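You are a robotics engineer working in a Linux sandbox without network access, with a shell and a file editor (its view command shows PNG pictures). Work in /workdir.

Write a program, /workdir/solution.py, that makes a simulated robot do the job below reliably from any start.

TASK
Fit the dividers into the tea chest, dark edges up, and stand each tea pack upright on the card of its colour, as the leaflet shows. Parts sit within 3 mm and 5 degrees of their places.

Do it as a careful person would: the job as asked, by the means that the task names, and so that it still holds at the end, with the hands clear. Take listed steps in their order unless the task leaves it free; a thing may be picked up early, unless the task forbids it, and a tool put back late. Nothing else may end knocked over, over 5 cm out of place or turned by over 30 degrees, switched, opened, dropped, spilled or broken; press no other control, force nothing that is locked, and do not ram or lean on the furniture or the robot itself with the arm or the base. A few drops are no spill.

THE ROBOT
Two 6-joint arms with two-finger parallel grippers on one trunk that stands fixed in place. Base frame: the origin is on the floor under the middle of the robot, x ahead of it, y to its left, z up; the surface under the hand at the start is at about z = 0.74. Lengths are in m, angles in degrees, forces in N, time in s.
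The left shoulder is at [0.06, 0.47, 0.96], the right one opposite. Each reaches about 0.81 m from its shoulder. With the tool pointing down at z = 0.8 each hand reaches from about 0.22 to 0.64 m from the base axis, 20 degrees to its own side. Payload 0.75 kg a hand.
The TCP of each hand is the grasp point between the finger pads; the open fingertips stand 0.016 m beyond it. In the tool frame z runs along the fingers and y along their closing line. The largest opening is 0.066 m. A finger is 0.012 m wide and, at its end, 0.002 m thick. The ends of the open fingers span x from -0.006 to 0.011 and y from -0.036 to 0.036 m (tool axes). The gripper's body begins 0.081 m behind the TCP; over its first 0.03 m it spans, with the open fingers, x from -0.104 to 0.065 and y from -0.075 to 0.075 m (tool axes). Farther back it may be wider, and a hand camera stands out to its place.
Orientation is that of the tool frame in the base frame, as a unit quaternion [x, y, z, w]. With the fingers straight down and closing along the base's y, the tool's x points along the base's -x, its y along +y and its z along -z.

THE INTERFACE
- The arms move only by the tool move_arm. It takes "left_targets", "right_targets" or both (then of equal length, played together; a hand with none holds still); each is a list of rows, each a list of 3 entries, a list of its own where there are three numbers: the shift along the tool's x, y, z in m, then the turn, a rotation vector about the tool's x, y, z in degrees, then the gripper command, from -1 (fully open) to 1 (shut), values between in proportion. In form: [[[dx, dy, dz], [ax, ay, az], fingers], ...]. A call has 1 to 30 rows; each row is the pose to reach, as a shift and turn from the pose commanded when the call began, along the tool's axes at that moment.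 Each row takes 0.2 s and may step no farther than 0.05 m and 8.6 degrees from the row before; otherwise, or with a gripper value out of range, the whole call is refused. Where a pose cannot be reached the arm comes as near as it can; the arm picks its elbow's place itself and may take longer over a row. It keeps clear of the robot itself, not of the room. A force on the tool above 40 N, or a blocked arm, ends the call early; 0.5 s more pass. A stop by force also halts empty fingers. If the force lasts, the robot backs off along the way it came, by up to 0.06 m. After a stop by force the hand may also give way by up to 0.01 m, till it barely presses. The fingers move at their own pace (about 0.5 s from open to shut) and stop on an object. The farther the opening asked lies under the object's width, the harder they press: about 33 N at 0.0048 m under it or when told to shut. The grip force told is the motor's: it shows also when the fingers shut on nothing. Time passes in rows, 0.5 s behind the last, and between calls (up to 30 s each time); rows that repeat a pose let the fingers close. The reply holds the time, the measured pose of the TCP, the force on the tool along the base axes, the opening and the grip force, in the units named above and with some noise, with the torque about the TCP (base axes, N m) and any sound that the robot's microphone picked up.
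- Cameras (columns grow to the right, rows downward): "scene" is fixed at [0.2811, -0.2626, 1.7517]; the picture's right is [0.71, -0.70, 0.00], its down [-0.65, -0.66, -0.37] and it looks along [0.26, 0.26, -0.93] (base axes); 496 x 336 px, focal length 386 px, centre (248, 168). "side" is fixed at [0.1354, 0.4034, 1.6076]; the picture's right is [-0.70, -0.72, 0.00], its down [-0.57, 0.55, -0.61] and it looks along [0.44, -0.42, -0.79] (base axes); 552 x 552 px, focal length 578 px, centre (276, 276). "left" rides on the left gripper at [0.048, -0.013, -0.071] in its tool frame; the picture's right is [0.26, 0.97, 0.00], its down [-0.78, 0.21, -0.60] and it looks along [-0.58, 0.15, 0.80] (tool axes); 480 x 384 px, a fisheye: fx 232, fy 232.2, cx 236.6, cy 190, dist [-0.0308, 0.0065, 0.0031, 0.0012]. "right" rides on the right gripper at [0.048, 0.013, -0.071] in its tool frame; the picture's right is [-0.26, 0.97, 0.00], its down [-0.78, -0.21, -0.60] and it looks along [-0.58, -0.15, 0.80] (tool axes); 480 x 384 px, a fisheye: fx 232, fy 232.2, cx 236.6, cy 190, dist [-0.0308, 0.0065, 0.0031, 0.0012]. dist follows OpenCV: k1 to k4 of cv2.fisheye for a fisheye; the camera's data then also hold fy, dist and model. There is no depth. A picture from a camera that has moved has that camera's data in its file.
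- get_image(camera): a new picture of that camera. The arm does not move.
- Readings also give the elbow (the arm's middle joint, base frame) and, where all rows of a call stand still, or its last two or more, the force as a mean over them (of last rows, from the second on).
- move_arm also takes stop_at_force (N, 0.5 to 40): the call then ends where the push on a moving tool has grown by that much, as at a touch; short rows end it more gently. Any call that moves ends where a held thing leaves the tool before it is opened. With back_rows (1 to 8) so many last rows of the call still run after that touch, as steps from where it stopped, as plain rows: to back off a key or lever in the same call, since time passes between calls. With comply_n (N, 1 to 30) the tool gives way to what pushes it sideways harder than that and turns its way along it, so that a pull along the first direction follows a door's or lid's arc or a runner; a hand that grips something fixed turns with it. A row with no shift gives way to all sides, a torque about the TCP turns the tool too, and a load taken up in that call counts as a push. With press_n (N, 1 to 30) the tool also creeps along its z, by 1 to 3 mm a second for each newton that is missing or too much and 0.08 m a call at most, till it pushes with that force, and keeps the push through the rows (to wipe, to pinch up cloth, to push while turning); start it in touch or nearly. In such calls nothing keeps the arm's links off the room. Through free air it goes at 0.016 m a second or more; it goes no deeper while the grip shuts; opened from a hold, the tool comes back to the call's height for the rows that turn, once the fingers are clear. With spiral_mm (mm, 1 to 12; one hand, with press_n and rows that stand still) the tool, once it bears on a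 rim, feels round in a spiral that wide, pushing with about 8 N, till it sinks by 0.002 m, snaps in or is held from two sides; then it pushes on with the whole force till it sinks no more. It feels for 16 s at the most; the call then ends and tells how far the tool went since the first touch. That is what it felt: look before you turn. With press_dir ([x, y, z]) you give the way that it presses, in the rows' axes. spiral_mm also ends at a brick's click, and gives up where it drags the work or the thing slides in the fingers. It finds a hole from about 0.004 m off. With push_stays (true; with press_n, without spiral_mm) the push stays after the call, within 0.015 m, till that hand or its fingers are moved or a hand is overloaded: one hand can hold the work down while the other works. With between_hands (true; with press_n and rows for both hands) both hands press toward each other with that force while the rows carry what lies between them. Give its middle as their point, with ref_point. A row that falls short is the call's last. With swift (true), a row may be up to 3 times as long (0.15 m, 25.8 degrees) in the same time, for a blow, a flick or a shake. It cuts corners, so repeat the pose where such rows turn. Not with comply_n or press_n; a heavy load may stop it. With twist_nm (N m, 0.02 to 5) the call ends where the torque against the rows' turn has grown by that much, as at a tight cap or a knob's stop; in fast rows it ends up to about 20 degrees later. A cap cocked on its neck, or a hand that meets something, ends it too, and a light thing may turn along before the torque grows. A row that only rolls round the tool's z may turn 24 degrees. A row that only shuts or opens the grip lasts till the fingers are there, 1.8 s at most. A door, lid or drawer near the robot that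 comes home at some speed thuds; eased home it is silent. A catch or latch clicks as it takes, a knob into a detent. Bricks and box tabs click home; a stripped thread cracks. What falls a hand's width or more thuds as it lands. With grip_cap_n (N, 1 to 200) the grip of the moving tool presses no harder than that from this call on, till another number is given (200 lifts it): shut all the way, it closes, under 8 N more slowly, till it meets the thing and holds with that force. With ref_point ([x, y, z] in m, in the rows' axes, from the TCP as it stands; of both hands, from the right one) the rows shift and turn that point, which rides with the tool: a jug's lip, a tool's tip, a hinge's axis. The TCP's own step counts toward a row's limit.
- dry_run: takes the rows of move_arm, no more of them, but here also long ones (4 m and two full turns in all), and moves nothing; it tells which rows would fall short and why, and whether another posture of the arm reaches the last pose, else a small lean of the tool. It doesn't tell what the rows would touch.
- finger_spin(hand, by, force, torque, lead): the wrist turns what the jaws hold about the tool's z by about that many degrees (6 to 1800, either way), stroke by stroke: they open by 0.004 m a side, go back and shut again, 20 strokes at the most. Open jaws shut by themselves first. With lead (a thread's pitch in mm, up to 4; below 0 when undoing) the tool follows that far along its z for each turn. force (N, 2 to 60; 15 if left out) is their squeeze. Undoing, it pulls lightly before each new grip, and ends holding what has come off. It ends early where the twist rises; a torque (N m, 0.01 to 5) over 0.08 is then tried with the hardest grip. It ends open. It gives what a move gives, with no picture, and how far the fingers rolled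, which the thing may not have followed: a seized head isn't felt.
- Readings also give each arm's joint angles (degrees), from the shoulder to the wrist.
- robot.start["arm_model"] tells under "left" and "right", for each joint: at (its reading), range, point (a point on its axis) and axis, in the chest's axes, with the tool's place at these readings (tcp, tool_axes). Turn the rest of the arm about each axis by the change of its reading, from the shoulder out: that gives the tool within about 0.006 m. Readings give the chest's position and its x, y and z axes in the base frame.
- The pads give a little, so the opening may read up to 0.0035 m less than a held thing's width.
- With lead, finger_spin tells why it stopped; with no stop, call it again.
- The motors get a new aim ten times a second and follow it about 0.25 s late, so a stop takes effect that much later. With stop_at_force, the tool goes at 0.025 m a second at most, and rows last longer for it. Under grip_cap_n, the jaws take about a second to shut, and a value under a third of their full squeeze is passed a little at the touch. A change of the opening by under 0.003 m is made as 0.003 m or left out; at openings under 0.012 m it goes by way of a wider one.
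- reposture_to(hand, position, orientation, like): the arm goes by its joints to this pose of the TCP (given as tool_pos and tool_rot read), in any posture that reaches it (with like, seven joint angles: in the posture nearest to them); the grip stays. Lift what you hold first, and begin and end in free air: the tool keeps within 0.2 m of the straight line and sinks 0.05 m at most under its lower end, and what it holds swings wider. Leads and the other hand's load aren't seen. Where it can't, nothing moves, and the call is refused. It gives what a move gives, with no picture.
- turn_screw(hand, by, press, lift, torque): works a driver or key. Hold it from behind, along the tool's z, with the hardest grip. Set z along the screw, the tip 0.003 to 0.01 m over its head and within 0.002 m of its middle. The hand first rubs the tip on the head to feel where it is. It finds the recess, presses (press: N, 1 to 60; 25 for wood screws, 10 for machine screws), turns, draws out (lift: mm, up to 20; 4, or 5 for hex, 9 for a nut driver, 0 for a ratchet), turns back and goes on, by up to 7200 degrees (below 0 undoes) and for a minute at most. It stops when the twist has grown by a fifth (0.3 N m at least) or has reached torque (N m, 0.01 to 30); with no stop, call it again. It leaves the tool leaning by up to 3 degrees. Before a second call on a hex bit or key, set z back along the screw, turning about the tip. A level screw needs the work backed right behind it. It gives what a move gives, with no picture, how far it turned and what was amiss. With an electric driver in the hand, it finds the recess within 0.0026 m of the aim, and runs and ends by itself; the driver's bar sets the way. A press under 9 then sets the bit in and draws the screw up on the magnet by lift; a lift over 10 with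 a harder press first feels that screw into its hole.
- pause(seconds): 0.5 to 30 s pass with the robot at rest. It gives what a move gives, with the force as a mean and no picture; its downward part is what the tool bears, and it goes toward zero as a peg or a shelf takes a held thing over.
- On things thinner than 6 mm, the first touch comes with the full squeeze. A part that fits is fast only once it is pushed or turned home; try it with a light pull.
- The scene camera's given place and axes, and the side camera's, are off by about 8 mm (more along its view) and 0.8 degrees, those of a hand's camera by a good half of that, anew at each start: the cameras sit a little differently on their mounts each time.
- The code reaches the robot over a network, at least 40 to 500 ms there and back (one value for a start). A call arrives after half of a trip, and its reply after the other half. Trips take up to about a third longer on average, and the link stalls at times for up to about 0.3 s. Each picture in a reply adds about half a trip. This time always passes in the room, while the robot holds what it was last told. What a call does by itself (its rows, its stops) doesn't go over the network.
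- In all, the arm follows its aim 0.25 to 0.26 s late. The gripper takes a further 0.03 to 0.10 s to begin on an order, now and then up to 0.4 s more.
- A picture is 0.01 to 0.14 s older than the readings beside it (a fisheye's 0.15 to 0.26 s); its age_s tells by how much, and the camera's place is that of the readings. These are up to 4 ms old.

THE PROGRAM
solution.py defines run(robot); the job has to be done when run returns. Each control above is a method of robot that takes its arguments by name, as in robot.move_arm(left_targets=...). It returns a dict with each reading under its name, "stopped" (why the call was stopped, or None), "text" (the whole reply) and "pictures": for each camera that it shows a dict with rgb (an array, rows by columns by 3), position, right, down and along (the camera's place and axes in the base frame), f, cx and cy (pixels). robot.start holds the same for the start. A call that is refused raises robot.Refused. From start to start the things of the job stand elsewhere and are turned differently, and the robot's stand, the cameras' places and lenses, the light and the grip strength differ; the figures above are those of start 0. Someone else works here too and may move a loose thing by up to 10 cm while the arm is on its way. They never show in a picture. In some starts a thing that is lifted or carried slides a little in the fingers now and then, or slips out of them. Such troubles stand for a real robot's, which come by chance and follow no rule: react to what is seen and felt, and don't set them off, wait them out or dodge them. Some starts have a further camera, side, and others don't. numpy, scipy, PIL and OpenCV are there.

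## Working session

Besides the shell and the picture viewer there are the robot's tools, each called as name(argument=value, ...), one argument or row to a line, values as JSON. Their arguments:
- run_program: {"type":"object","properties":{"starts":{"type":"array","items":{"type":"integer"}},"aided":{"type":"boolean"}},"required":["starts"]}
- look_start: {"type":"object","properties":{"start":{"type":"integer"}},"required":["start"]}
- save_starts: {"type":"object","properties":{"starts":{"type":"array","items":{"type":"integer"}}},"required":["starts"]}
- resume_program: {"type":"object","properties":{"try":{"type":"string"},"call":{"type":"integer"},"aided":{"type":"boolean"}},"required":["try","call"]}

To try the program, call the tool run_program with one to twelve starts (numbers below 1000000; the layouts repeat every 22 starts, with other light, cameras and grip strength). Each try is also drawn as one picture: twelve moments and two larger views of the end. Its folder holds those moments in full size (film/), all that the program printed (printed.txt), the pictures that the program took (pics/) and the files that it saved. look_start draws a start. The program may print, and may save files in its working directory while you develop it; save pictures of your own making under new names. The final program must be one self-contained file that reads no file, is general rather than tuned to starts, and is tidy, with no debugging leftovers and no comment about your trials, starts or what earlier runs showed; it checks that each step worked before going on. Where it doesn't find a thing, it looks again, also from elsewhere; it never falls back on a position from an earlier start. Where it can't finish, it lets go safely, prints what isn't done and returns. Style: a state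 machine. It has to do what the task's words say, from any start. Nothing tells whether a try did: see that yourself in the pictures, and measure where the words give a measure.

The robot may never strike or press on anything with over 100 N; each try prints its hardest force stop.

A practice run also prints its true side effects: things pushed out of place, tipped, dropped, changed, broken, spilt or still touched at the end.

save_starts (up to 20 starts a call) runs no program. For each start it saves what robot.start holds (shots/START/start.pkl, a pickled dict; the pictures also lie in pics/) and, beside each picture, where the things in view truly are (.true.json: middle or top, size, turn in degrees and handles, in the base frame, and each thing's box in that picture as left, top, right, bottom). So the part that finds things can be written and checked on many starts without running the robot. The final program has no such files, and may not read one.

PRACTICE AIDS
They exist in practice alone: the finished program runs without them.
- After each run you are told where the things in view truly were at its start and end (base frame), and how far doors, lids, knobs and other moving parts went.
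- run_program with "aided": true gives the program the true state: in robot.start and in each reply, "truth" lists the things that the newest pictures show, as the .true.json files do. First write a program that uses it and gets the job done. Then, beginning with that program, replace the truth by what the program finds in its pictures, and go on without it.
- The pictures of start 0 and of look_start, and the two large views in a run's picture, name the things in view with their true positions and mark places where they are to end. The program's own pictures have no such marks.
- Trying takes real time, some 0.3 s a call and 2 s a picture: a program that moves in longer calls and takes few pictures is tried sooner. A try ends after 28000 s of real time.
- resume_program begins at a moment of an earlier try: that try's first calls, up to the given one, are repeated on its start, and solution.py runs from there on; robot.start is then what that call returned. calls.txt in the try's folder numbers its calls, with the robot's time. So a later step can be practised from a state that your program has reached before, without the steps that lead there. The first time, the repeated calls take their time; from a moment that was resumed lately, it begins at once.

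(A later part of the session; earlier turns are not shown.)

```bash
cd /workdir && cat src/30_parts.py src/40_arm.py
```

```text
# ---------------------------------------------------------------- the parts (mm)

CHEST_X, CHEST_Y, CHEST_TOP = 86.0, 104.0, 59.2
WALL, LINING, LINING_TOP, FLOOR, FEET = 8.0, 3.8, 57.2, 11.0, 5.0
SLOT, PITCH, ROW = 9.4, 48.0, 39.0
CARD_X, CARD_Y = 28.2, 16.2
LONG, SHORT, THICKNESS, DIVIDER_TOP, NOTCH = 191.0, 155.0, 8.0, 46.0, 9.0
PACK = np.array([64.5, 34.5, 82.0])
HOLDER_X, HOLDER_Y, HOLDER_FLOOR, HOLDER_TOP, RAIL = 109.7, 59.8, 6.0, 17.8, 11.6
HOLDER_SLOTS = (-90.0, -30.0, 30.0, 90.0)
TRAY_X, TRAY_Y, TRAY_FLOOR, TRAY_TOP = 167.5, 135.0, 4.0, 12.0
COMPARTMENTS = [(x, k * PITCH) for x in (ROW, -ROW) for k in (1.5, 0.5, -0.5, -1.5)]
COLOURS = [*HUES, "white", "black"]

FINGER_PARTS = (
    [(8.3, 0, 16), (-1.5, 0, 15), (8.3, 1.5, 16), (17, 4, -27), (17, 20.5, -27), (-17, 4, -27), (-17, 20.5, -27)],
    [(17, 4, -27), (-17, 4, -27), (19, 36, -30), (-18, 36, -30), (23, 42, -42), (-23, 42, -42),
     (25, 34, -62), (-30, 34, -62), (25, 6, -62), (-30, 6, -62)])


def hand_points(opening):
    """Points on the outside of the fingers and of the gripper's body, in the tool frame."""
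    finger = [(x, y, 16 - up) for up in range(0, 43, 6)
              for x in (8.3 + 0.2 * up, 3.5, -1.2 - 0.37 * up) for y in (0, 1.4 + 0.44 * up)] + FINGER_PARTS[1]
    finger = np.add(finger, (0, opening / 2, 0))
    body = list(product(np.linspace(-104, 65, 7), np.linspace(-75, 75, 7), (-81, -120, -160, -200)))
    return np.vstack([finger, finger * (1, -1, 1), body, *product((35, 65), (-30, 0, 30), [-64])]) * MM


def finger_shape(opening):
    shape = Shape()
    for sign in (-1, 1):
        def corner(x, y, z):
            return x, sign * (opening / 2 + y), z
        shape.line(corner(7.0, -0.05, 14.8), corner(-0.7, -0.1, 14.7), (0, sign, -1), "finger", 1.5)
        shape.line(corner(-1.19, -0.1, 14.72), corner(-22.68, 5.96, -44.0), (0.2, sign, 0), "finger", 3.0)
        shape.line(corner(8.27, 1.34, 16.0), corner(16.67, 19.89, -26.0), (-1, 0, 0), "finger", 3.0)
    return shape


def fixtures_shape():
    """The bench and the robot's own body, in the base frame."""
    shape = Shape()
    shape.box((0, -1000, 0), (1000, 1000, TABLE / MM))
    shape.box((-180, -1000, 0), (180, 1000, 835))
    return shape


def chest_shape(eye=None):
    shape = Shape()
    shape.box((-CHEST_X, -CHEST_Y, FEET), (CHEST_X, CHEST_Y, FLOOR))
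    for angle in (0, 90, 180, 270):
        deep, wide, slots = (CHEST_Y, CHEST_X, [0]) if angle % 180 else (CHEST_X, CHEST_Y, [-PITCH, 0, PITCH])
        side, face = Shape(), deep - WALL - LINING
        side.box((deep - WALL, -wide, FEET), (deep, wide, CHEST_TOP))
        contour = FEET if eye is not None and carry(turn("z", -angle), eye)[0] > deep * MM else CHEST_TOP
        side.line((deep, WALL - wide, contour), (deep, wide - WALL, contour), (-1, 0, 0), "dark")
        ends = [WALL + LINING - wide, *(y + s * SLOT / 2 for y in slots for s in (-1, 1)), wide - WALL - LINING]
        for start, end in zip(ends[::2], ends[1::2]):
            side.box((face, start, 0), (deep - WALL, end, LINING_TOP))
            side.rectangle(face, deep - WALL, start, end, LINING_TOP, "light", "xX")
        for y in slots:
            for sign in (-1, 1):
                edge = y + sign * SLOT / 2
                side.line((face, edge, FLOOR), (face, edge, LINING_TOP), (0, sign, 0), "light", 6.0)
                side.line((face, edge, LINING_TOP), (deep - WALL, edge, LINING_TOP), (0, sign, 0), "light")
        shape.add(side, turn("z", angle))
    for x, y in COMPARTMENTS:
        shape.rectangle(x - CARD_X, x + CARD_X, y - CARD_Y, y + CARD_Y, FLOOR + 0.3, "card", spacing=6.0)
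    return shape


def divider_shape(length, eye=None):
    """A divider standing dark edge up: the long one notched on top, a short one underneath."""
    shape, half, side = Shape(), length / 2, THICKNESS / 2
    notches = (-PITCH, 0, PITCH) if length == LONG else (0,)
    ends = [-half, *(x + s * NOTCH / 2 for x in notches for s in (-1, 1)), half]
    heights = (0, DIVIDER_TOP / 2) if length == LONG else (DIVIDER_TOP / 2, DIVIDER_TOP)
    shape.box((-half, -side, heights[0]), (half, side, heights[1]))
    for start, end in zip(ends[::2], ends[1::2]):
        shape.box((start, -side, 0), (end, side, DIVIDER_TOP))
        strip = start + 1, end - 1, 1 - side, side - 1, DIVIDER_TOP + 0.2
        shape.rectangle(*strip, "strip", "yY", 2.5)
        shape.rectangle(*strip, "strip end", "xX", 0.4)
    if eye is not None:
        near = np.copysign(side, eye[1])
        if abs(eye[1]) > (side + 4) * MM:
            shape.line((-half, near, 0), (half, near, 0), (0, 0, 1), "wood")
            for sign in (-1, 1):
                y = -near if sign * eye[0] > half * MM else near
                shape.line((sign * half, y, 0), (sign * half, y, DIVIDER_TOP), (-sign, -np.sign(y), 0), "wood")
        if abs(eye[1]) > eye[2]:
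            shape.line((-half, near, DIVIDER_TOP), (half, near, DIVIDER_TOP), (0, 0, -1), "wood")
            for x, sign in product(notches, (-1, 1)):
                shape.line(*((x + sign * NOTCH / 2, near, DIVIDER_TOP - z) for z in heights), (sign, 0, 0), "light", 1.5)
    return shape


def holder_shape(eye=None):
    shape = Shape()
    shape.box((-HOLDER_X, -HOLDER_Y, 0), (HOLDER_X, HOLDER_Y, HOLDER_FLOOR))
    shape.rectangle(-HOLDER_X, HOLDER_X, RAIL - HOLDER_Y, HOLDER_Y - RAIL, HOLDER_FLOOR, "light", "xX", 3.0)
    ends = [-HOLDER_X, *(x + s * RAIL / 2 for x in HOLDER_SLOTS for s in (-1, 1)), HOLDER_X]
    for sign in (-1, 1):
        for start, end in zip(ends[::2], ends[1::2]):
            inner, outer = sign * (HOLDER_Y - RAIL), sign * HOLDER_Y
            shape.box((start, inner, 0), (end, outer, HOLDER_TOP))
            shape.rectangle(start, end, inner, outer, HOLDER_TOP, "light", spacing=3.0)
    return shape


def tray_shape(eye=None):
    shape = Shape()
    shape.box((-TRAY_X, -TRAY_Y, 0), (TRAY_X, TRAY_Y, TRAY_FLOOR))
    for sign in (-1, 1):
        shape.box((sign * TRAY_X, -TRAY_Y, 0), (sign * (TRAY_X - 4), TRAY_Y, TRAY_TOP - 1))
        shape.box((-TRAY_X, sign * TRAY_Y, 0), (TRAY_X, sign * (TRAY_Y - 4), TRAY_TOP - 1))
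    shape.rectangle(-TRAY_X, TRAY_X, 25 - TRAY_Y, TRAY_Y - 25, TRAY_TOP - 1, "tray", "xX")
    shape.rectangle(25 - TRAY_X, TRAY_X - 25, -TRAY_Y, TRAY_Y, TRAY_TOP - 1, "tray", "yY")
    return shape


def pack_shape(colour, eye=None):
    shape = Shape()
    shape.box(PACK * (-0.5, -0.5, 0), PACK * (0.5, 0.5, 1), eye, colour, colour + " crease", 2.5)
    return shape


def patch(half_x, half_y, z, band=None, at=(0, 0)):
    """Points that fill a level rectangle, or only a band along its border."""
    points = grid((-half_x, half_x, -half_y, half_y), z, 2.0).reshape(-1, 3)
    if band:
        points = points[(abs(points[:, 0]) > half_x - band) | (abs(points[:, 1]) > half_y - band)]
    return (points + (*at, 0)) * MM


def chest_layers():
    return [("brown", 0.8, patch(CHEST_X, CHEST_Y, CHEST_TOP, 12)),
            ("brown", -0.8, patch(CHEST_X + 14, CHEST_Y + 14, CHEST_TOP, 12)),
            ("cool", 1.0, patch(CHEST_X - 16, CHEST_Y - 16, FLOOR)),
            ("table", -0.5, patch(CHEST_X, CHEST_Y, FLOOR))]


def holder_layers():
    return [("wood", 0.5, patch(HOLDER_X, HOLDER_Y, HOLDER_TOP)),
            ("wood", 0.5, patch(HOLDER_X, HOLDER_Y, HOLDER_TOP, 12)),
            ("wood", -0.8, patch(HOLDER_X + 24, HOLDER_Y + 24, HOLDER_TOP, 20))]


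def tray_layers():
    return [("table", -1.0, patch(TRAY_X, TRAY_Y, TRAY_TOP, 24)),
            ("brown", 0.5, patch(TRAY_X, TRAY_Y, TRAY_TOP, 24)),
            ("table", 0.5, patch(TRAY_X + 20, TRAY_Y + 20, TRAY_TOP, 18))]


def box_layers(colour, size):
    half_x, half_y, height = size * (0.5, 0.5, 1)
    body = 0.0 if colour == "white" else 0.3
    return [(colour, 1 - body, patch(half_x, half_y, height, 8)),
            (colour, body, patch(half_x, half_y, 0.3 * height)),
            (colour, -0.8, patch(half_x + 10, half_y + 10, height, 8))]


# ---------------------------------------------------------------- the arms

FULL_OPENING = 66.0
FINGERTIPS = offset(3.5, 0, 16)
FINGER_WAIST = np.array([12.0, 0.0, -2.0]) * MM
DOWN = turn("y", 180)
JOINTS = [0, 1, 3, 4, 5, 6]


class Setback(Exception):
    """A step did not work out; the state machine decides how to go on."""


def leaning(degrees):
    """The tool with its fingertips at the origin, pointing down, its wrist tipped toward the camera's side (-x)."""
    return turn("y", -degrees) @ DOWN @ inverse(FINGERTIPS)


class Linkage:
    """Forward and inverse kinematics of one arm."""

    TIGHTEST_ELBOW, STRAIGHTEST_WRIST = 155.0, 11.0

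    def __init__(self, start, side):
        model, base = start["arm_model"][side], np.array(start["chest position"])
        self.zero = np.array(model["at"])[JOINTS]
        self.limits = np.array(model["range"], float)[JOINTS]
        self.limits[2, 1], self.limits[4, 0] = self.TIGHTEST_ELBOW, self.STRAIGHTEST_WRIST
        self.points = np.array(model["point"])[JOINTS] + base
        self.axes = unit(np.array(model["axis"])[JOINTS])
        self.tool = pose(orthonormal(model["tool_axes"]), model["tcp"] + base)
        self.shoulder, self.wrist = self.points[1], carry(inverse(self.tool), self.points[4])
        self.span = np.linalg.norm(self.points[[1, 4]] - self.points[2], axis=1).sum()

    def forward(self, angles):
        frame, points, axes = np.eye(4), [], []
        rotations = Rotation.from_rotvec(self.axes * (angles - self.zero)[:, None], degrees=True).as_matrix()
        for point, axis, rotation in zip(self.points, self.axes, rotations):
            points.append(carry(frame, point))
            axes.append(frame[:3, :3] @ axis)
            frame = frame @ pose(rotation, point - rotation @ point)
        frame = frame @ self.tool
        return frame, np.radians(np.hstack([np.cross(axes, frame[:3, 3] - points), axes])).T

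    def solve(self, target, angles):
        for _ in range(25):
            frame, jacobian = self.forward(angles)
            error = np.r_[target[:3, 3] - frame[:3, 3], to_vector(target @ inverse(frame))[3:]]
            if abs(error).max() < 1e-6:
                break
            step = np.linalg.solve(jacobian.T @ jacobian + 1e-9 * np.eye(6), jacobian.T @ error)
            angles = angles + step * min(1.0, 25.0 / abs(step).max())
        return angles

    def slack(self, target):
        """The degrees that the joints have to spare at a pose; below zero it is out of reach."""
        spare = 250 * (0.99 - np.linalg.norm(carry(target, self.wrist) - self.shoulder) / self.span)
        if spare < 0:
            return spare - 20
        angles = self.solve(target, self.zero)
        return min(spare, *(angles - self.limits[:, 0]), *(self.limits[:, 1] - angles))


class Arm:
    """One arm with its gripper and camera; frame is the pose of its tool.

    The joints read off by a bias, which is found from pictures. Each joint also trails its command
    by a lag that depends on the way it last turned; the lags are learnt from the readings.
    """

    BIAS = 1.2, 0.4, 0.5, 2.5, 2.5, 2.5
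    LEAST_TURN = np.array([0.03, 0.05, 0.08, 0.1, 0.12, 0.15])
    LEARNING = [0.45, 0.45, 0.45, 0.15, 0.15, 0.3], [0, 0.3, 0.3, 0.1, 0.1, 0]

    def __init__(self, robot, side):
        self.robot, self.side = robot, side
        self.sign = 1 if side == "left" else -1
        self.linkage = Linkage(robot.start, side)
        self.bias = np.zeros(6)
        self.lag = np.array([[0.2, 1.7, 0.9, 0.07, 0.03, 0.2], [-0.25, 0.25, 0.15, -0.07, -0.03, -0.2]])
        self.note(robot.start)
        self.command, self.opening = self.frame, FULL_OPENING
        self.told_mount = inverse(self.frame) @ View.told_place(robot.start["pictures"][side])
        self.mount, self.balance = self.told_mount, None

    def read(self, reading, angles):
        self.angles = self.linkage.solve(reading, angles) + self.bias
        self.frame = self.linkage.forward(self.angles)[0]

    def note(self, reply):
        rotation = Rotation.from_quat(reply[f"{self.side}_tool_rot"]).as_matrix()
        self.read(pose(rotation, reply[f"{self.side}_tool_pos"]), np.array(reply[f"{self.side}_joint angles"])[JOINTS])
        self.width = reply[f"{self.side}_width"] / MM
        self.pressing = np.linalg.norm(reply[f"{self.side}_ft_force"]) > 15

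    def send(self, commands, **options):
        fingers = float(np.clip(1 - 2 * self.opening / FULL_OPENING, -1, 1))
        for first in range(0, len(commands), 30):
            batch = commands[first:first + 30]
            steps = [to_vector(inverse(self.command) @ command) for command in batch]
            rows = [[step[:3].tolist(), np.degrees(step[3:]).tolist(), fingers] for step in steps]
            reply = self.robot.move_arm(**{f"{self.side}_targets": rows}, **options)
            self.note(reply)
            self.command = batch[-1]
            if reply["stopped"] or "out of reach" in reply["text"]:
                self.command = self.linkage.forward(self.angles - self.bias)[0]
                if not reply["stopped"]:
                    self.swing(self.linkage.forward(self.angles - self.bias - self.lag.mean(0))[0])
                raise Setback(f"the {self.side} arm stopped: {reply['stopped'] or 'out of reach'}")

    def move(self, *targets, pace=30.0, free=True):
        """Go through the targets in straight lines, at pace mm a row; free means that nothing is touched."""
        commands, start, angles, way = [self.command], self.frame, self.angles, np.zeros(6)
        for target in targets:
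            if target is not self.frame and self.linkage.slack(target) < 0:
                raise Setback(f"the {self.side} arm does not reach {target[:3, 3].round(2)}")
            distance, angle = gap(start, target)
            count = int(max(distance / MM / pace, angle / min(7.0, pace / 3))) + 1
            for share in np.arange(1, count + 1) / count:
                following = self.linkage.solve(blend(start, target, share), angles)
                way = np.sign(following - angles) * (abs(following - angles) * count > self.LEAST_TURN)
                angles = following
                lag = self.lag.mean(0) + way * (self.lag[1] - self.lag[0]) / 2
                last, command = commands[-1], self.linkage.forward(angles - self.bias - lag)[0]
                parts = int(max(np.divide(gap(last, command), (0.048, 8.3)))) + 1
                commands += [blend(last, command, part / parts) for part in range(1, parts + 1)]
            start = target
        self.send(commands[1:] + commands[-1:])
        if free and not self.pressing:
            error = np.clip(self.angles - angles, -1, 1) * abs(way)
            self.lag += error * np.where(way * np.array([[-1], [1]]) > 0, *self.LEARNING)

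    def miss(self, target, point=(0, 0, 0)):
        """How far (mm) a point of the tool frame is from where the target has it; height counts less."""
        return np.linalg.norm((carry(self.frame, point) - carry(target, point)) * (1, 1, 0.5)) / MM

    def settle(self, target, tolerance=1.0, point=(0, 0, 0), pace=10.0, tries=4):
        for _ in range(tries):
            if self.miss(target, point) > tolerance:
                self.move(target, pace=pace)
            if self.pressing:
                return self.relax()

    def rise(self, millimetres, pace=15.0):
        self.move(offset(z=millimetres) @ self.frame, pace=pace)

    def relax(self):
        """Stop pushing."""
        self.move(self.frame, free=False)

    def grip(self, opening, force=None):
        self.opening = opening
        self.send([self.command] * 2, **({"grip_cap_n": force} if force else {}))

    def swing(self, target):
        """Go to the target by the joints, which also makes the commanded pose known."""
        like = np.zeros(7)
        like[JOINTS] = self.linkage.solve(target, self.angles)
        self.note(self.robot.reposture_to(hand=self.side, position=target[:3, 3].tolist(), like=like.tolist(),
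                                          orientation=Rotation.from_matrix(target[:3, :3]).as_quat().tolist()))
        self.command = target

    def picture(self):
        return self.robot.get_image(camera=self.side)["pictures"][self.side]

    def look(self):
        picture = self.picture()
        self.read(View.told_place(picture) @ inverse(self.told_mount), self.angles)
        view = View(picture, self.frame @ self.mount, self.balance)
        self.balance = view.balance
        for sign in (-1, 1):
            for part in FINGER_PARTS:
                view.cover(np.add(part, (0, self.width / 2, 0)) * (MM, sign * MM, MM), self.frame)
        return view

    def find_mount(self):
        """Find how the camera sits on the hand from the outline of the fingers."""
        frame, covariance, quality = np.eye(4), doubt((4, 4, 8), 0.45, self.told_mount), []
        for opening in (FULL_OPENING, 35.0):
            self.grip(opening)
            view = View(self.picture(), self.told_mount, np.ones(3))
            fit = Fit(view, lambda eye: finger_shape(self.width), frame, covariance)
            frame, covariance = fit.frame, fit.covariance
            quality.append(fit.quality)
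        if min(quality) < 0.6:
            raise Setback(f"the {self.side} fingers are not to be seen")
        self.mount = inverse(frame) @ self.told_mount

    def correct(self, bias):
        self.bias, self.angles = self.bias + bias, self.angles + bias
        self.frame = self.linkage.forward(self.angles)[0]


def find_biases(arms, sightings):
    """Correct the arms by sightings (arm, angles, pose in the tool frame) of one thing; returns the thing's pose."""
    def thing(values):
        return shift(*values[12:14], TABLE) @ turn("z", values[14])

    def errors(values):
        biases = dict(zip(arms, values[:12].reshape(2, 6)))
        misses = [to_vector(seen @ inverse(thing(values)) @ arm.linkage.forward(angles + biases[arm])[0])
                  for arm, angles, seen in sightings]
        return np.r_[np.ravel(misses / np.repeat([0.7 * MM, np.radians(0.15)], 3)), values[:12] / np.tile(Arm.BIAS, 2)]

    result = least_squares(errors, np.r_[np.zeros(12), np.mean(BENCH[:2]), 0, 0])
    if abs(result.fun).max() > 10:
        raise Setback("the views of the chest do not agree")
    for arm, bias in zip(arms, result.x[:12].reshape(2, 6)):
        arm.correct(bias)
    return thing(result.x)
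```

```bash
cd /workdir && cat src/50_world.py
```

```text
# ---------------------------------------------------------------- what is where

class Thing:
    """A thing and its pose. It moves along with its carrier: a hand, a tray, the holder or the chest."""

    def __init__(self, name, shape, layers=None, level=0.0):
        self.name, self.shape, self.layers = name, shape, layers
        self.level = TABLE + level * MM
        self.solid = shape(None)
        self.carrier, self.local, self.astray = None, None, False

    @property
    def frame(self):
        return self.local if self.carrier is None else self.carrier.frame @ self.local

    @frame.setter
    def frame(self, frame):
        self.local = frame if self.carrier is None else inverse(self.carrier.frame) @ frame

    def ride(self, carrier):
        frame = self.frame
        self.carrier = carrier
        self.frame = frame

    def standing(self):
        return shift(*self.frame[:2, 3], self.level) @ turn("z", heading(self.frame))


class Part(Thing):
    """A thing that goes into the chest; seat is its place there, origin where it was picked up."""

    def __init__(self, name, shape, colour, size, seat=None):
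        super().__init__(name, shape, box_layers(colour, size), TRAY_FLOOR)
        self.colour, self.size, self.middle = colour, size, offset(z=size[2] / 2)
        self.seat, self.origin, self.checked = seat, None, False

    def lying(self):
        return self.frame[2, 2] < 0.75

    def error(self):
        """How far (mm) its middle is from its place in the chest; 5 degrees count as 3 mm."""
        distance, angle = gap(self.local @ self.middle, self.seat @ self.middle)
        return max(distance / MM, 0.6 * angle)


class Divider(Part):
    WIDTH, OPENING, RELEASE, FORCE, DEPTH, LIFT, TOLERANCE = THICKNESS, 30.0, 18.0, 200, 24.0, 72.0, 2.6
    LEANS, PLAY = (5, 10, 15, 20, 25), ((1.5, 1.5, 1), (2, 0.3, 1))
    ATTITUDES = np.eye(4), turn("x", 90), turn("x", -90)

    def __init__(self, name, length, seat):
        size = np.array([length, THICKNESS, DIVIDER_TOP])
        super().__init__(f"{name} divider", lambda eye: divider_shape(length, eye), "wood", size, seat)
        self.length = length

    def hold(self, lean, depth=DEPTH):
        return offset(-PITCH / 2, 0, DIVIDER_TOP - depth) @ leaning(lean)

    def flat_holds(self):
        """The ways to take it across its height while it lies on a face."""
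        face = self.middle @ turn("x", -90 * np.sign(self.frame[2, 1]))
        for x, lean, end, spin in product((PITCH / 2, self.length / 2 - 9), (0, 25), (-1, 1), (0, 180)):
            yield face @ offset(end * x, 0, -2.5) @ turn("y", end * lean) @ turn("z", spin) @ leaning(0)


class Pack(Part):
    WIDTH, OPENING, RELEASE, FORCE, DEPTH, LIFT, TOLERANCE = PACK[1], 54.0, 39.0, 10, 25.0, 110.0, 2.0
    LEANS, PLAY = range(10, 46, 4), ((2, 2, 0.3), (0.3, 0.3, 2))
    ATTITUDES = np.eye(4), turn("x", 90), turn("y", 90)
    TIPPED = (20, 0), (30, 0), (40, 0), (40, 180), (50, 180)

    def __init__(self, colour):
        super().__init__(f"{colour} pack", lambda eye: pack_shape(colour, eye), colour, PACK)

    def hold(self, lean, depth=DEPTH):
        return offset(0.5 * depth * np.tan(np.radians(lean)), 0, PACK[2] - depth) @ leaning(lean)

    def upper_face(self):
        """While it lies: the frame of its upper face, with x toward the pack's top, and that face's width."""
        beds = (self.middle @ turn("z", angle) @ turn("y", -90) for angle in range(0, 360, 90))
        bed = max(beds, key=lambda bed: (self.frame @ bed)[2, 2])
        _, width, height = PACK @ abs(bed[:3, :3])
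        return bed @ offset(z=height / 2), width

    def swap_ends(self):
        self.local = self.local @ offset(z=PACK[2]) @ turn("x", 180)


def corners(half_x, half_y, height):
    return np.array([(x, y, z) for z in (0, height) for x in (-half_x, half_x) for y in (-half_y, half_y)]) * MM


class World:
    """The things of the job, and the ways to find them in pictures."""

    def __init__(self):
        self.chest = Thing("chest", chest_shape, chest_layers())
        self.holder = Thing("divider holder", holder_shape, holder_layers(), TRAY_FLOOR)
        self.divider_tray = Thing("divider tray", tray_shape, tray_layers())
        self.tea_tray = Thing("tea tray", tray_shape, tray_layers())
        self.dividers = [Divider("long", LONG, offset(z=FLOOR) @ turn("z", -90))] + [
            Divider(name, SHORT, offset(0, y, FLOOR)) for name, y in (("middle", 0), ("right", -PITCH), ("left", PITCH))]
        self.packs = [Pack(colour) for colour in COLOURS]
        self.fixtures = fixtures_shape()
        self.random = np.random.default_rng(0)

    def things(self):
        return [self.chest, self.holder, self.divider_tray, self.tea_tray, *self.dividers, *self.packs]

    def surroundings(self, thing, frame):
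        """The solid of the other things near a frame, measured from that frame."""
        shape = Shape()
        for other in self.things():
            if thing not in (other, other.carrier) and gap(frame, other.frame)[0] < 0.25:
                shape.add(other.solid, inverse(frame) @ other.frame, edges=False)
        return shape

    def room(self, thing, tool, opening):
        """The gap (mm) between a hand that takes the thing and everything else."""
        return self.surroundings(thing, tool).add(self.fixtures, inverse(tool)).distance(hand_points(opening)).min() / MM

    def survey(self, view):
        """Find everything roughly in a picture of the whole bench."""
        def find(thing, area, least, step):
            frame, score = search(view, thing.layers, thing.level, area, range(-90, 90, step))
            if score > least:
                thing.frame = frame
            elif thing.frame is None:
                raise Setback(f"the {thing.name} was not found")

        find(self.chest, BENCH, 0.45, 3)
        view.cover(corners(CHEST_X, CHEST_Y, CHEST_TOP), self.chest.frame)
        find(self.holder, BENCH, 0.35, 3)
        find(self.divider_tray, around(self.holder.frame[:2, 3], 0.07), 0.0, 3)
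        view.cover(corners(HOLDER_X, LONG / 2, HOLDER_FLOOR + DIVIDER_TOP), self.holder.frame)
        for pack in self.packs:
            find(pack, BENCH, 0.25, 10)
        find(self.tea_tray, around(np.median([pack.frame[:2, 3] for pack in self.packs], axis=0), 0.1), -1.0, 3)
        for divider, x in zip(self.dividers, HOLDER_SLOTS[::-1]):
            divider.carrier, divider.local = self.holder, offset(x, 0, HOLDER_FLOOR) @ turn("z", -90)

    def fit(self, view, thing, frame, covariance, loaded=True):
        """Fit a thing's outline; with loaded, the edges of the parts that it carries count too."""
        def outline(eye):
            shape = thing.shape(eye).add(self.surroundings(thing, frame), np.eye(4))
            for part in self.dividers + self.packs:
                if part.carrier is thing:
                    seen = part.shape(carry(inverse(part.local), eye)) if part in self.packs else part.solid
                    shape.add(seen, part.local, loaded)
            return shape

        return Fit(view, outline, frame, covariance)

    def fit_widely(self, view, thing, frame, covariance, starts):
        """The best of several fits that start from poses scattered by the covariance."""
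        steps = self.random.multivariate_normal(np.zeros(6), covariance, starts)
        fits = (self.fit(view, thing, frame @ from_vector(step), covariance / 4) for step in steps)
        return max(fits, key=lambda fit: fit.quality)

    def locate(self, view, thing, rough=False):
        """Find a standing thing near its last place or, failing that, anywhere within 12 cm of it."""
        def guesses():
            yield start
            headings = heading(start) + np.arange(-90, 90, 6)
            found, score = search(view, thing.layers, thing.level, around(start[:2, 3], 0.12), headings)
            if score > 0.2:
                yield found
            if thing in (self.chest, self.holder):
                yield from [best.frame @ offset(*step) for step in ((0, PITCH), (0, -PITCH), (PITCH, 0), (-PITCH, 0))]

        wide = doubt(12, 3) if rough else doubt((10, 10, 2), (0.6, 0.6, 8 if thing in self.packs else 3))
        start = thing.frame if rough else thing.standing()
        best = self.fit(view, thing, start, doubt(8, 1) if rough else doubt(2, (0.5, 0.5, 1)))
        for guess in guesses():
            if best.quality > 0.75:
                break
            fit = self.fit(view, thing, guess, wide)
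            best = fit if fit.quality > best.quality + 0.02 else best
        if best.quality < (0.7 if rough else 0.5):
            raise Setback(f"the {thing.name} is not to be seen")
        thing.frame = best.frame

    def follow_chest(self, view):
        """Keep track of the chest while a held part hides most of it."""
        covariance = doubt((1, 1, 0.6), (0.15, 0.15, 0.4), offset(z=LINING_TOP))
        fit = self.fit(view, self.chest, self.chest.frame, covariance, loaded=False)
        if fit.found > 0.62 * fit.count:
            self.chest.frame = fit.frame
        elif fit.count > 50:
            self.locate(view, self.chest)

    def find(self, view, thing):
        """Find a thing again: standing free, in the chest, in the holder, or astray."""
        if thing.carrier is None and not thing.astray:
            return self.locate(view, thing)
        if thing.carrier is self.chest:
            self.follow_chest(view)
        if thing.carrier is self.holder:
            self.locate(view, self.holder)
        seated = thing.carrier in (self.chest, self.holder)
        fit = self.fit(view, thing, thing.frame, doubt(*thing.PLAY) if seated else doubt(2, 1.5, thing.middle))
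        if not seated and fit.quality < 0.6:
            fit = self.fit_widely(view, thing, thing.frame, doubt(4, 3, thing.middle), 12)
        if fit.quality < 0.5:
            raise Setback(f"the {thing.name} is not where it was")
        thing.frame = fit.frame

    def landings(self, view, part, reach):
        """The poses in which a part may have come down near its last place, judged by its colour."""
        view, area = deepcopy(view), around(part.frame[:2, 3], reach)
        if part in self.dividers:
            for thing in {self.holder, *self.dividers} - {part}:
                for frame, low, high in thing.solid.boxes:
                    view.cover(list(product(*zip(low, high))), thing.frame @ frame, 1)
        for attitude, level in product(part.ATTITUDES, (TRAY_FLOOR, TRAY_FLOOR + HOLDER_TOP, CHEST_TOP)):
            size = abs(attitude[:3, :3]) @ part.size
            found, score = search(view, box_layers(part.colour, size), TABLE + level * MM, area, range(-90, 90, 6))
            if score > 0.1:
                yield found @ offset(z=size[2] / 2) @ attitude @ inverse(part.middle)

    def seek(self, views, part, reach):
        """Find a lost part: the pose on which the views agree best, and where no other part is."""
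        def agreement(frame, covariance=doubt(0.7, 0.5)):
            if self.surroundings(part, frame @ part.middle @ offset(15)).distance(np.zeros(3)) < 0.2 * part.WIDTH * MM:
                return 0.0
            return np.mean([self.fit(view, part, frame, covariance).quality for view in views])

        def refined(frame):
            covariance = doubt(5, (10, 3, 3), part.middle)
            for view in views:
                fit = self.fit(view, part, frame, covariance)
                frame, covariance = fit.frame, 4 * fit.covariance + doubt(1, 1)
            return agreement(frame), frame

        seat = self.chest.frame @ part.seat
        guesses = [part.frame, part.origin, seat, *self.landings(views[0], part, reach)]
        found = [refined(guess) for guess in guesses if guess is not None]
        for view, rank in product(2 * views, (0, 1, 2)):
            found.sort(key=lambda entry: -entry[0])
            quality, best = found[0]
            if quality < 0.8:
                found.append(refined(self.fit_widely(view, part, found[rank][1], doubt(12, 10, part.middle), 10).frame))
        self.dev = quality  # DEV
        if agreement(seat, doubt(*part.PLAY)) > max(0.55, quality - 0.08):
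            part.carrier, part.local = self.chest, part.seat
        elif quality > 0.62:
            part.carrier, part.local, part.astray = None, best, True
        else:
            raise Setback(f"the {part.name} was not found")

    def locate_held(self, view, part):
        """Find how a part sits between the fingers, where it can slide and swing."""
        swing = np.degrees(np.arctan2(-part.local[2, 0], part.local[0, 0]))
        part.local = shift(part.local[0, 3], 0, part.local[2, 3]) @ turn("y", swing)
        tips = inverse(part.local) @ FINGERTIPS
        best = self.fit(view, part, part.frame, doubt((0.7, 0.3, 0.7), (0.4, 0.7, 0.4), tips))
        if best.quality < 0.85:
            slid = max((self.fit(view, part, part.frame @ offset(x, 0, z), doubt((2.5, 0.4, 4), (0.5, 5, 0.5), tips))
                        for x, z in product((-5, 0, 5), (0, -6, -12))), key=lambda fit: fit.quality)
            best = slid if slid.quality > best.quality + 0.08 else best
        if best.quality < 0.35:
            raise Setback(f"the {part.name} is not to be seen in the hand")
        part.frame = best.frame

    def colours(self, view, solid, frame, points):
        """The colours of those points of a frame that neither the solid nor the fingers hide."""
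        shape = Shape().add(solid, np.eye(4), edges=False)
        shape.points, pixels = points, view.pixels(points, frame)[None]
        shown = shape.visible(carry(inverse(frame), view.place[:3, 3])) & (view.sample(view.free, pixels)[0] > 0)
        return view.sample(view.rgb, pixels)[0, shown]

    def lettering(self, view, pack):
        """How much the middle of a pack's top differs from its sides, or None if it is hidden."""
        solid = self.surroundings(pack, pack.frame).add(pack.solid, np.eye(4))
        bands = [self.colours(view, solid, pack.frame, patch(22, 2, PACK[2], at=(0, y))) for y in (0, -10, 10)]
        if min(map(len, bands)) < 15:
            return None
        middle, *sides = (band.mean(0) for band in bands)
        return np.linalg.norm(middle - np.mean(sides, 0)) / np.linalg.norm(middle + 10)

    def read_cards(self, views):
        """Give each pack the compartment whose card has its colour; views are (view, pose of the chest)."""
        scores = []
        for compartment in COMPARTMENTS:
            card = patch(CARD_X - 4, CARD_Y - 4, FLOOR, at=compartment)
            colours = np.vstack([self.colours(view, self.chest.solid, frame, card) for view, frame in views])
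            if not len(colours):
                raise Setback("a card is not to be seen")
            scores.append([likeness([colours], pack.colour).mean() for pack in self.packs])
        self.packs = [self.packs[index] for index in linear_sum_assignment(scores, maximize=True)[1]]
        for pack, compartment in zip(self.packs, COMPARTMENTS):
            pack.seat = offset(*compartment, FLOOR)
```

```bash
cd /workdir && cat src/60_skills.py
```

```text
# ---------------------------------------------------------------- handling

CLEAR = TABLE + 0.13
WORK_X = 0.325
SEAT_DEPTH = LINING_TOP - FLOOR
STANDING_ROOM = (0.26, 0.62, -0.46, -0.02)
# The way (x, y, z, roll) round a pack that fills the whole opening: one finger goes down first and shoves it along.
STRADDLE = ((-3, 5, 12, 12), (-3, 5, -8, 12), (-3, -2, -8, 12), (-3, -9, -8, 0), (15, -10, -22, 0))


def ease(arm, *targets):
    """The least slack of the joints at these poses; more than a few degrees is worth nothing."""
    return min(7.0, *map(arm.linkage.slack, targets))


def within_reach(arm, target):
    """The target, drawn toward the shoulder if that gives the joints some slack."""
    way = unit(arm.linkage.shoulder[:2] - target[:2, 3])
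    drawn = (shift(*pull * way) @ target for pull in np.arange(0, 0.25, 0.008))
    return next((frame for frame in drawn if arm.linkage.slack(frame) >= 4), target)


def lifted(arm, frame, height):
    return within_reach(arm, shift(z=max(0.0, height - frame[2, 3])) @ frame)


def lift_clear(arm, height=CLEAR, pace=12.0):
    arm.move(lifted(arm, arm.frame, height), pace=pace)


def travel(arm, target, height=CLEAR, pace=40.0):
    """Go to the target, crossing the bench at this height or above and turning the way that suits the joints."""
    start, end = lifted(arm, arm.frame, height), lifted(arm, target, height)
    middle = arm.linkage.forward((arm.angles + arm.linkage.solve(end, arm.linkage.zero)) / 2)[0]
    middle[:3, 3] = (start + end)[:3, 3] / 2
    turning = [within_reach(arm, middle)] if gap(start, end)[1] > 45 else []
    arm.move(start, *turning, end, target, pace=pace)


def park(arm):
    """Take the hand out of the way to its own side, in two stages if the robot finds no way in one."""
    place = shift(0.22, arm.sign * 0.62, 1.0) @ DOWN
    try:
        arm.swing(place)
    except arm.robot.Refused:
        travel(arm, shift(0.12, -arm.sign * 0.15) @ place)
        arm.swing(place)


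def hover(world, arm, thing, hold, height):
    """Go above a thing and find it from there."""
    travel(arm, within_reach(arm, offset(z=height) @ thing.frame @ hold))
    world.find(arm.look(), thing)


def shut(arm, thing, width, force):
    arm.grip(0.0, force)
    if abs(arm.width - width) > 4.5:
        raise Setback(f"the fingers missed the {thing.name}")


def descend(world, arm, thing, hold, width, force, height):
    """Come down on a thing, looking at the height (mm) and at the bottom, and shut the fingers on it."""
    for level, tolerance in (offset(z=height), 3.0), (np.eye(4), 2.0):
        arm.settle(level @ thing.frame @ hold, tolerance - 0.7)
        world.find(arm.look(), thing)
        if arm.miss(level @ thing.frame @ hold) > 15:
            raise Setback(f"the {thing.name} has moved")
        arm.settle(level @ thing.frame @ hold, tolerance)
    if arm.miss(thing.frame @ hold) > 5:
        raise Setback(f"the fingers do not get round the {thing.name}")
    shut(arm, thing, width, force)


def grasp(world, arm, thing, hold, width, opening, force, heights):
    arm.opening = opening
    hover(world, arm, thing, hold, heights[0])
    descend(world, arm, thing, hold, width, force, heights[1])


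def choose_hold(world, arm, part):
    """The best way to hold an upright part, which is the same from either end."""
    def merit(choice):
        frame, hold = choice
        targets = [offset(z=height) @ place @ hold for place in (frame, world.chest.frame @ part.seat) for height in (0, 55)]
        cramp = min(0.0, world.room(part, frame @ hold, part.OPENING) - 1)
        return ease(arm, *targets) + 2 * cramp - gap(frame, part.frame)[1] / 45

    part.frame, hold = max(product([part.frame, part.frame @ turn("z", 180)], map(part.hold, part.LEANS)), key=merit)
    return hold


def easiest_hold(arm, part, frame, depth=16.0):
    holds = (part.hold(lean, depth) for lean in part.LEANS)
    return max(holds, key=lambda hold: ease(arm, frame @ hold, offset(z=55) @ frame @ hold))


def pick(world, arm, part):
    """Take an upright part and lift it clear of its neighbours."""
    arm.opening = part.OPENING
    for _ in range(3):
        hold = choose_hold(world, arm, part)
        expected = part.frame
        hover(world, arm, part, hold, part.DEPTH + 55)
        if np.less(gap(expected, part.frame), (0.012, 12)).all():
            break
    descend(world, arm, part, hold, part.WIDTH, part.FORCE, part.DEPTH + 12)
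    part.origin = part.frame
    part.ride(arm)
    arm.move(offset(z=25) @ arm.frame, within_reach(arm, offset(z=part.LIFT) @ arm.frame), pace=12.0)


def pick_flat(world, arm, divider, attempt):
    """Take a divider that has fallen on its face, in another way at each attempt."""
    def merit(hold):
        tool = offset(z=4) @ divider.frame @ hold
        return ease(arm, tool, offset(z=45) @ tool) + 2 * min(5.0, world.room(divider, tool, opening))

    opening = DIVIDER_TOP + 9
    hold = sorted(divider.flat_holds(), key=merit, reverse=True)[2 * attempt]
    grasp(world, arm, divider, hold, DIVIDER_TOP, opening, divider.FORCE, (70, 25))
    divider.origin = divider.frame
    divider.ride(arm)
    lift_clear(arm)


def hand_over(world, left, right, divider):
    """The right hand takes, by its faces, a divider that the left one holds across its height."""
    if inverse(divider.local)[0, 3] < 0:
        divider.local = divider.local @ turn("z", 180)
    if divider.length == LONG:
        divider.seat = offset(z=FLOOR) @ turn("z", 90)
    held, hold = inverse(divider.local), easiest_hold(right, divider, world.chest.frame @ divider.seat, divider.DEPTH)
    meetings = (shift(WORK_X, 0, CLEAR + 0.1) @ turn("xyz", angles) @ turn("z", flip) for flip, *angles
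                in product((0, 180), (30, 45, 60), (-20, 0, 20), range(-60, 61, 20)))
    meeting = max(meetings, key=lambda frame: min(left.linkage.slack(frame @ held), right.linkage.slack(frame @ hold)))
    travel(left, meeting @ held, meeting[2, 3], pace=25.0)
    try:
        right.opening = divider.OPENING
        travel(right, divider.frame @ offset(z=70) @ hold)
        for height in (35, 0):
            world.find(right.look(), divider)
            right.settle(divider.frame @ offset(z=height) @ hold)
        shut(right, divider, divider.WIDTH, divider.FORCE)
        divider.ride(right)
    finally:
        free = left if divider.carrier is right else right
        free.grip(FULL_OPENING)
        free.move(free.frame @ offset(z=-70), pace=12.0)
        park(free)


def find_top(world, arm, pack):
    """Tell the ends of a lying pack apart, the nearer one first: only its top bears lettering."""
    if carry(inverse(pack.frame), arm.linkage.shoulder)[2] < 0:
        pack.swap_ends()
    for _ in range(2):
        face = pack.frame @ pack.upper_face()[0]
        place = shift(*face[:2, 3], max(CLEAR - 0.02, face[2, 3] + 0.03)) @ turn("z", heading(face) + 180)
        travel(arm, within_reach(arm, max((place @ offset(2 * lean - 120) @ leaning(lean) for lean in (20, 5, -10)),
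                                          key=lambda tool: ease(arm, tool))), CLEAR + 0.05)
        view = arm.look()
        world.find(view, pack)
        lettering = world.lettering(view, pack)
        print("lettering", pack.name, lettering)  # DEV
        if lettering is None or lettering < 0.09:
            pack.swap_ends()
        if lettering is not None:
            return
    raise Setback(f"the ends of the {pack.name} are hidden")


def pick_toppled(world, arm, pack, attempt):
    """Take a lying pack with the wrist tipped toward its top, in another way at each attempt."""
    def hold(grip, x=15, y=0, z=-22, roll=0):
        (lean, spin), side = grip
        pivot = offset(0, side * FULL_OPENING / 2)
        rolled = offset(x, side * y, z) @ pivot @ turn("x", -side * roll) @ inverse(pivot)
        return face @ rolled @ turn("y", lean) @ turn("z", spin) @ leaning(0)

    def merit(grip):
        tools = [pack.frame @ hold(grip, *step) for step in path]
        room = min(8.0, *(world.room(pack, tool, arm.opening) for tool in tools))
        return ease(arm, *tools, offset(z=120) @ tools[-1]) + 2 * room + grip[0][0] / 20

    arm.opening = FULL_OPENING
    find_top(world, arm, pack)
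    face, width = pack.upper_face()
    tight = width > pack.OPENING
    arm.opening, path = (FULL_OPENING, STRADDLE) if tight else (pack.OPENING, [()])
    grips = [grip for grip in product(pack.TIPPED, (-1, 1) if tight else (1,)) if merit(grip) > 0]
    if not grips:
        raise Setback(f"the {pack.name} cannot be taken where it lies")
    grip = sorted(grips, key=merit, reverse=True)[attempt % len(grips)]
    print("grip", grip, merit(grip))  # DEV
    hover(world, arm, pack, hold(grip), 75)
    if tight:
        arm.settle(pack.frame @ hold(grip, *path[0]), 1.5)
        world.find(arm.look(), pack)
        arm.move(*(pack.frame @ hold(grip, *step) for step in path), pace=3.0, free=False)
        shut(arm, pack, width, 2 * pack.FORCE)  # from a lighter grip, opening would be too small a change
        pack.frame = arm.frame @ inverse(hold(grip))
    else:
        descend(world, arm, pack, hold(grip), width, pack.FORCE, 35)
    pack.origin = pack.frame
    pack.ride(arm)
    lift_clear(arm, CLEAR + 0.05)


def stand_up(world, arm, pack):
    """Stand a pack that is held sideways on a free spot."""
    def free(spot):
        return ease(arm, spot @ pack.hold(22)) > 5 and np.min(world.surroundings(pack, spot).distance(patch(50, 50, 8))) > 4 * MM

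    def merit(frame):
        tool = frame @ inverse(pack.local)
        return ease(arm, tool, offset(z=120) @ tool) + min(20.0, world.room(pack, tool, FULL_OPENING)) - gap(tool, arm.frame)[1] / 45

    world.find(arm.look(), pack)
    spots = filter(free, (shift(*point) for point in grid(STANDING_ROOM, pack.level, 0.04).reshape(-1, 3)))
    frame = max((spot @ turn("z", yaw) for spot in spots for yaw in range(0, 360, 30)), key=merit)
    print("stand", frame[:3, 3].round(2), heading(frame), merit(frame))  # DEV
    put_down(arm, pack, frame)
    pack.astray = False


def put_down(arm, part, frame):
    target = frame @ inverse(part.local)
    travel(arm, within_reach(arm, offset(z=50) @ target), CLEAR + 0.05, pace=25.0)
    arm.settle(offset(z=15) @ target)
    arm.move(target, pace=4.0, free=False)
    part.ride(None)
    release(arm, arm.width + 12, 60)


def release(arm, opening, rise):
    arm.grip(opening)
    arm.rise(rise, pace=8.0)


def drag(world, arm, thing, goal):
    """Slide a thing that is held by its wall to the goal."""
    target = goal @ inverse(thing.standing()) @ arm.frame
    aim = target
    for _ in range(3):
        if np.linalg.norm((target - arm.frame)[:2, 3]) > 5 * MM:
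            arm.move(aim, pace=10.0, free=False)
            aim = shift(*np.clip((target - arm.frame)[:2, 3], -0.025, 0.025)) @ aim
    thing.frame = shift(*(arm.frame - target)[:2, 3]) @ goal
    arm.relax()
    release(arm, 30.0, 70)
    world.locate(arm.look(), thing)


def push(arm, chest, home):
    """Push the chest home with both fingertips. It runs the way that it points, so it is steered."""
    start = chest.standing()
    way = carry(inverse(home), start[:3, 3])
    bearing = np.clip(np.degrees(np.arctan2(-way[1], max(-0.9 * way[0], 0.02))), -20, 20)
    fingers = offset(-CHEST_X - 3, 0, 45)
    arm.settle(within_reach(arm, start @ offset(-10, 0, 25) @ fingers @ leaning(20)), 3)
    arm.move(within_reach(arm, start @ offset(-10) @ fingers @ leaning(20)), pace=8.0)
    path = [home @ shift(*share * way) @ turn("z", bearing) @ offset(10) @ fingers @ leaning(lean)
            for share, lean in ((0.8, 23), (0.0, 35))]
    arm.move(*(within_reach(arm, target) for target in path), pace=8.0, free=False)
    chest.frame = arm.frame @ inverse(fingers @ leaning(35))
    arm.move(offset(-10) @ arm.frame, offset(-30, 0, 80) @ arm.frame, pace=10.0, free=False)


class Fitting:
    """A part in a hand on its way into its seat; poses are the part's, measured from that seat."""

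    def __init__(self, world, arm, part):
        self.world, self.arm, self.part = world, arm, part

    def tool(self, place):
        return self.world.chest.frame @ self.part.seat @ place @ inverse(self.part.local)

    def place(self):
        return inverse(self.world.chest.frame @ self.part.seat) @ self.part.frame

    def look(self):
        if self.arm.width < self.part.WIDTH - 5:
            raise Setback(f"the {self.part.name} has slipped out")
        view = self.arm.look()
        self.world.locate_held(view, self.part)
        self.world.follow_chest(view)

    def settle(self, place, tolerance, point=(0, 0, 0)):
        self.arm.settle(self.tool(place), tolerance, carry(self.part.local, point), pace=6.0)

    def feel(self, *places, pace=2.0):
        self.arm.move(*map(self.tool, places), pace=pace, free=False)

    def stir(self, top, bottom, radius):
        """Go down in small circles, so that edges that meet slip past each other."""
        angles = np.radians(np.arange(0, 720, 45))
        self.feel(*(offset(radius * np.cos(angle), radius * np.sin(angle), height)
                    for angle, height in zip(angles, np.linspace(top, bottom, len(angles)))), offset(z=bottom))

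    def let_go(self):
        self.part.carrier, self.part.local = self.world.chest, self.part.seat
        release(self.arm, self.part.RELEASE, 60)

    def take_again(self):
        arm, part = self.arm, self.part
        grasp(self.world, arm, part, easiest_hold(arm, part, part.frame), part.WIDTH, part.RELEASE + 3, part.FORCE, (55, 22))
        part.ride(arm)


class DividerFitting(Fitting):
    """One lower corner goes into its slot first; then the divider swings down into the other."""

    ENTRY = SEAT_DEPTH - 10

    def cornered(self, x, y, z, lift, swing=0.0):
        """The near lower corner at x, y, z, the far one higher by lift and aside by swing (all in mm)."""
        half = self.part.length / 2
        pitch, yaw = np.degrees(np.arcsin(np.array([lift, swing]) / self.part.length))
        return offset(x - half, y, z) @ turn("z", yaw) @ turn("y", -pitch) @ offset(half)

    def ends(self):
        """How far the two lower corners are from their seats, in mm."""
        points = np.outer((-0.5, 0.5), (self.part.length * MM, 0, 0))
        return (carry(self.place(), points) - points) / MM

    def run(self):
        above = self.cornered(10, 0, SEAT_DEPTH + 20, 32)
        travel(self.arm, self.tool(above), CLEAR, pace=25.0)
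        self.look()
        self.settle(above, 2.0)
        self.enter_near_slot()
        self.enter_far_slot()
        self.feel(offset(z=self.ENTRY - 2), offset(z=14), pace=3.0)
        self.finish()

    def enter_near_slot(self):
        """Press the corner to the lining and sweep it across the slot; the slot's floor shows how far it reaches."""
        for sweep, leeway in (1.5, 3.3), (3.0, 4.0), (4.5, 8.0):
            self.settle(self.cornered(10, 0, self.ENTRY, 32), 1.0, (-self.part.length / 2 * MM, 0, 0))
            path = ((3, 0), (1, sweep), (0, -sweep), (0.5 - sweep, sweep / 2), (0.5 - sweep, 0))
            self.feel(*(self.cornered(x, y, self.ENTRY, 32) for x, y in path))
            self.look()
            x, y, _ = self.ends()[0]
            if x < leeway and abs(y) < 2:
                self.part.local = self.part.local @ offset(min(0.0, 2.0 - x))
                return
        raise Setback(f"the {self.part.name} does not enter its first slot")

    def enter_far_slot(self):
        for sweep in (2.0, 3.5, 5.0):
            path = ((12, 0), (8, 0), (7, sweep), (5, -sweep), (4, sweep / 2), (2, 0))
            self.feel(*(self.cornered(0.5 - sweep, 0, self.ENTRY, lift, swing) for lift, swing in path))
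            self.look()
            if self.ends()[:, 2].max() < SEAT_DEPTH - 3:
                return
        raise Setback(f"the {self.part.name} does not enter its second slot")

    def finish(self):
        """Push the divider home, stirring where it catches; the last millimetres are checked once it is let go."""
        for radius, leeway in (0.0, 2), (1.5, 5), (2.5, 8), (3.5, 11):
            height = self.ends()[:, 2].mean()
            if radius or height > 19:
                self.stir(height - 3, height - 10, max(radius, 1.5))
            if self.ends()[:, 2].mean() < 19:
                self.feel(offset(z=-4), pace=3.0)
            self.look()
            if self.ends()[:, 2].mean() < leeway:
                return self.arm.relax()
        raise Setback(f"the {self.part.name} does not go home")


class PackFitting(Fitting):
    """A pack goes straight down. It drifts a little as the fingers open, so it is aimed off by that much."""

    AIM = offset(0.7, -0.4)

    def run(self):
        travel(self.arm, within_reach(self.arm, self.tool(offset(-8, -8, PACK[2] + 14))), self.arm.frame[2, 3], pace=25.0)
        self.look()
        self.enter()
        self.finish()

    def enter(self):
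        for _ in range(4):
            self.settle(offset(z=SEAT_DEPTH + 9), 1.5)
            self.look()
            self.settle(offset(z=SEAT_DEPTH + 7), 1.2)
            self.feel(offset(z=SEAT_DEPTH - 12), pace=4.0)
            if self.place()[2, 3] > (SEAT_DEPTH - 5) * MM:
                self.stir(SEAT_DEPTH - 3, SEAT_DEPTH - 12, 2.5)
            self.look()
            if self.place()[2, 3] < (SEAT_DEPTH - 5) * MM:
                return
        raise Setback(f"the {self.part.name} does not enter its compartment")

    def finish(self):
        """Lower the pack till it nearly stands, or till the fingers fill the gap to a neighbour."""
        height = 2.0
        if any(pack.carrier is self.world.chest and gap(pack.seat, self.part.seat)[0] < 1.1 * PITCH * MM
               for pack in self.world.packs):
            height = max(height, PACK[2] - carry(inverse(self.part.local), FINGER_WAIST)[2] / MM)
        self.feel(offset(z=height + 3), pace=5.0)
        for _ in range(3):
            self.look()
            self.settle(self.AIM @ offset(z=height), 0.8)
            if np.linalg.norm((self.place() - self.AIM)[:2, 3]) < 1.2 * MM:
                return
```

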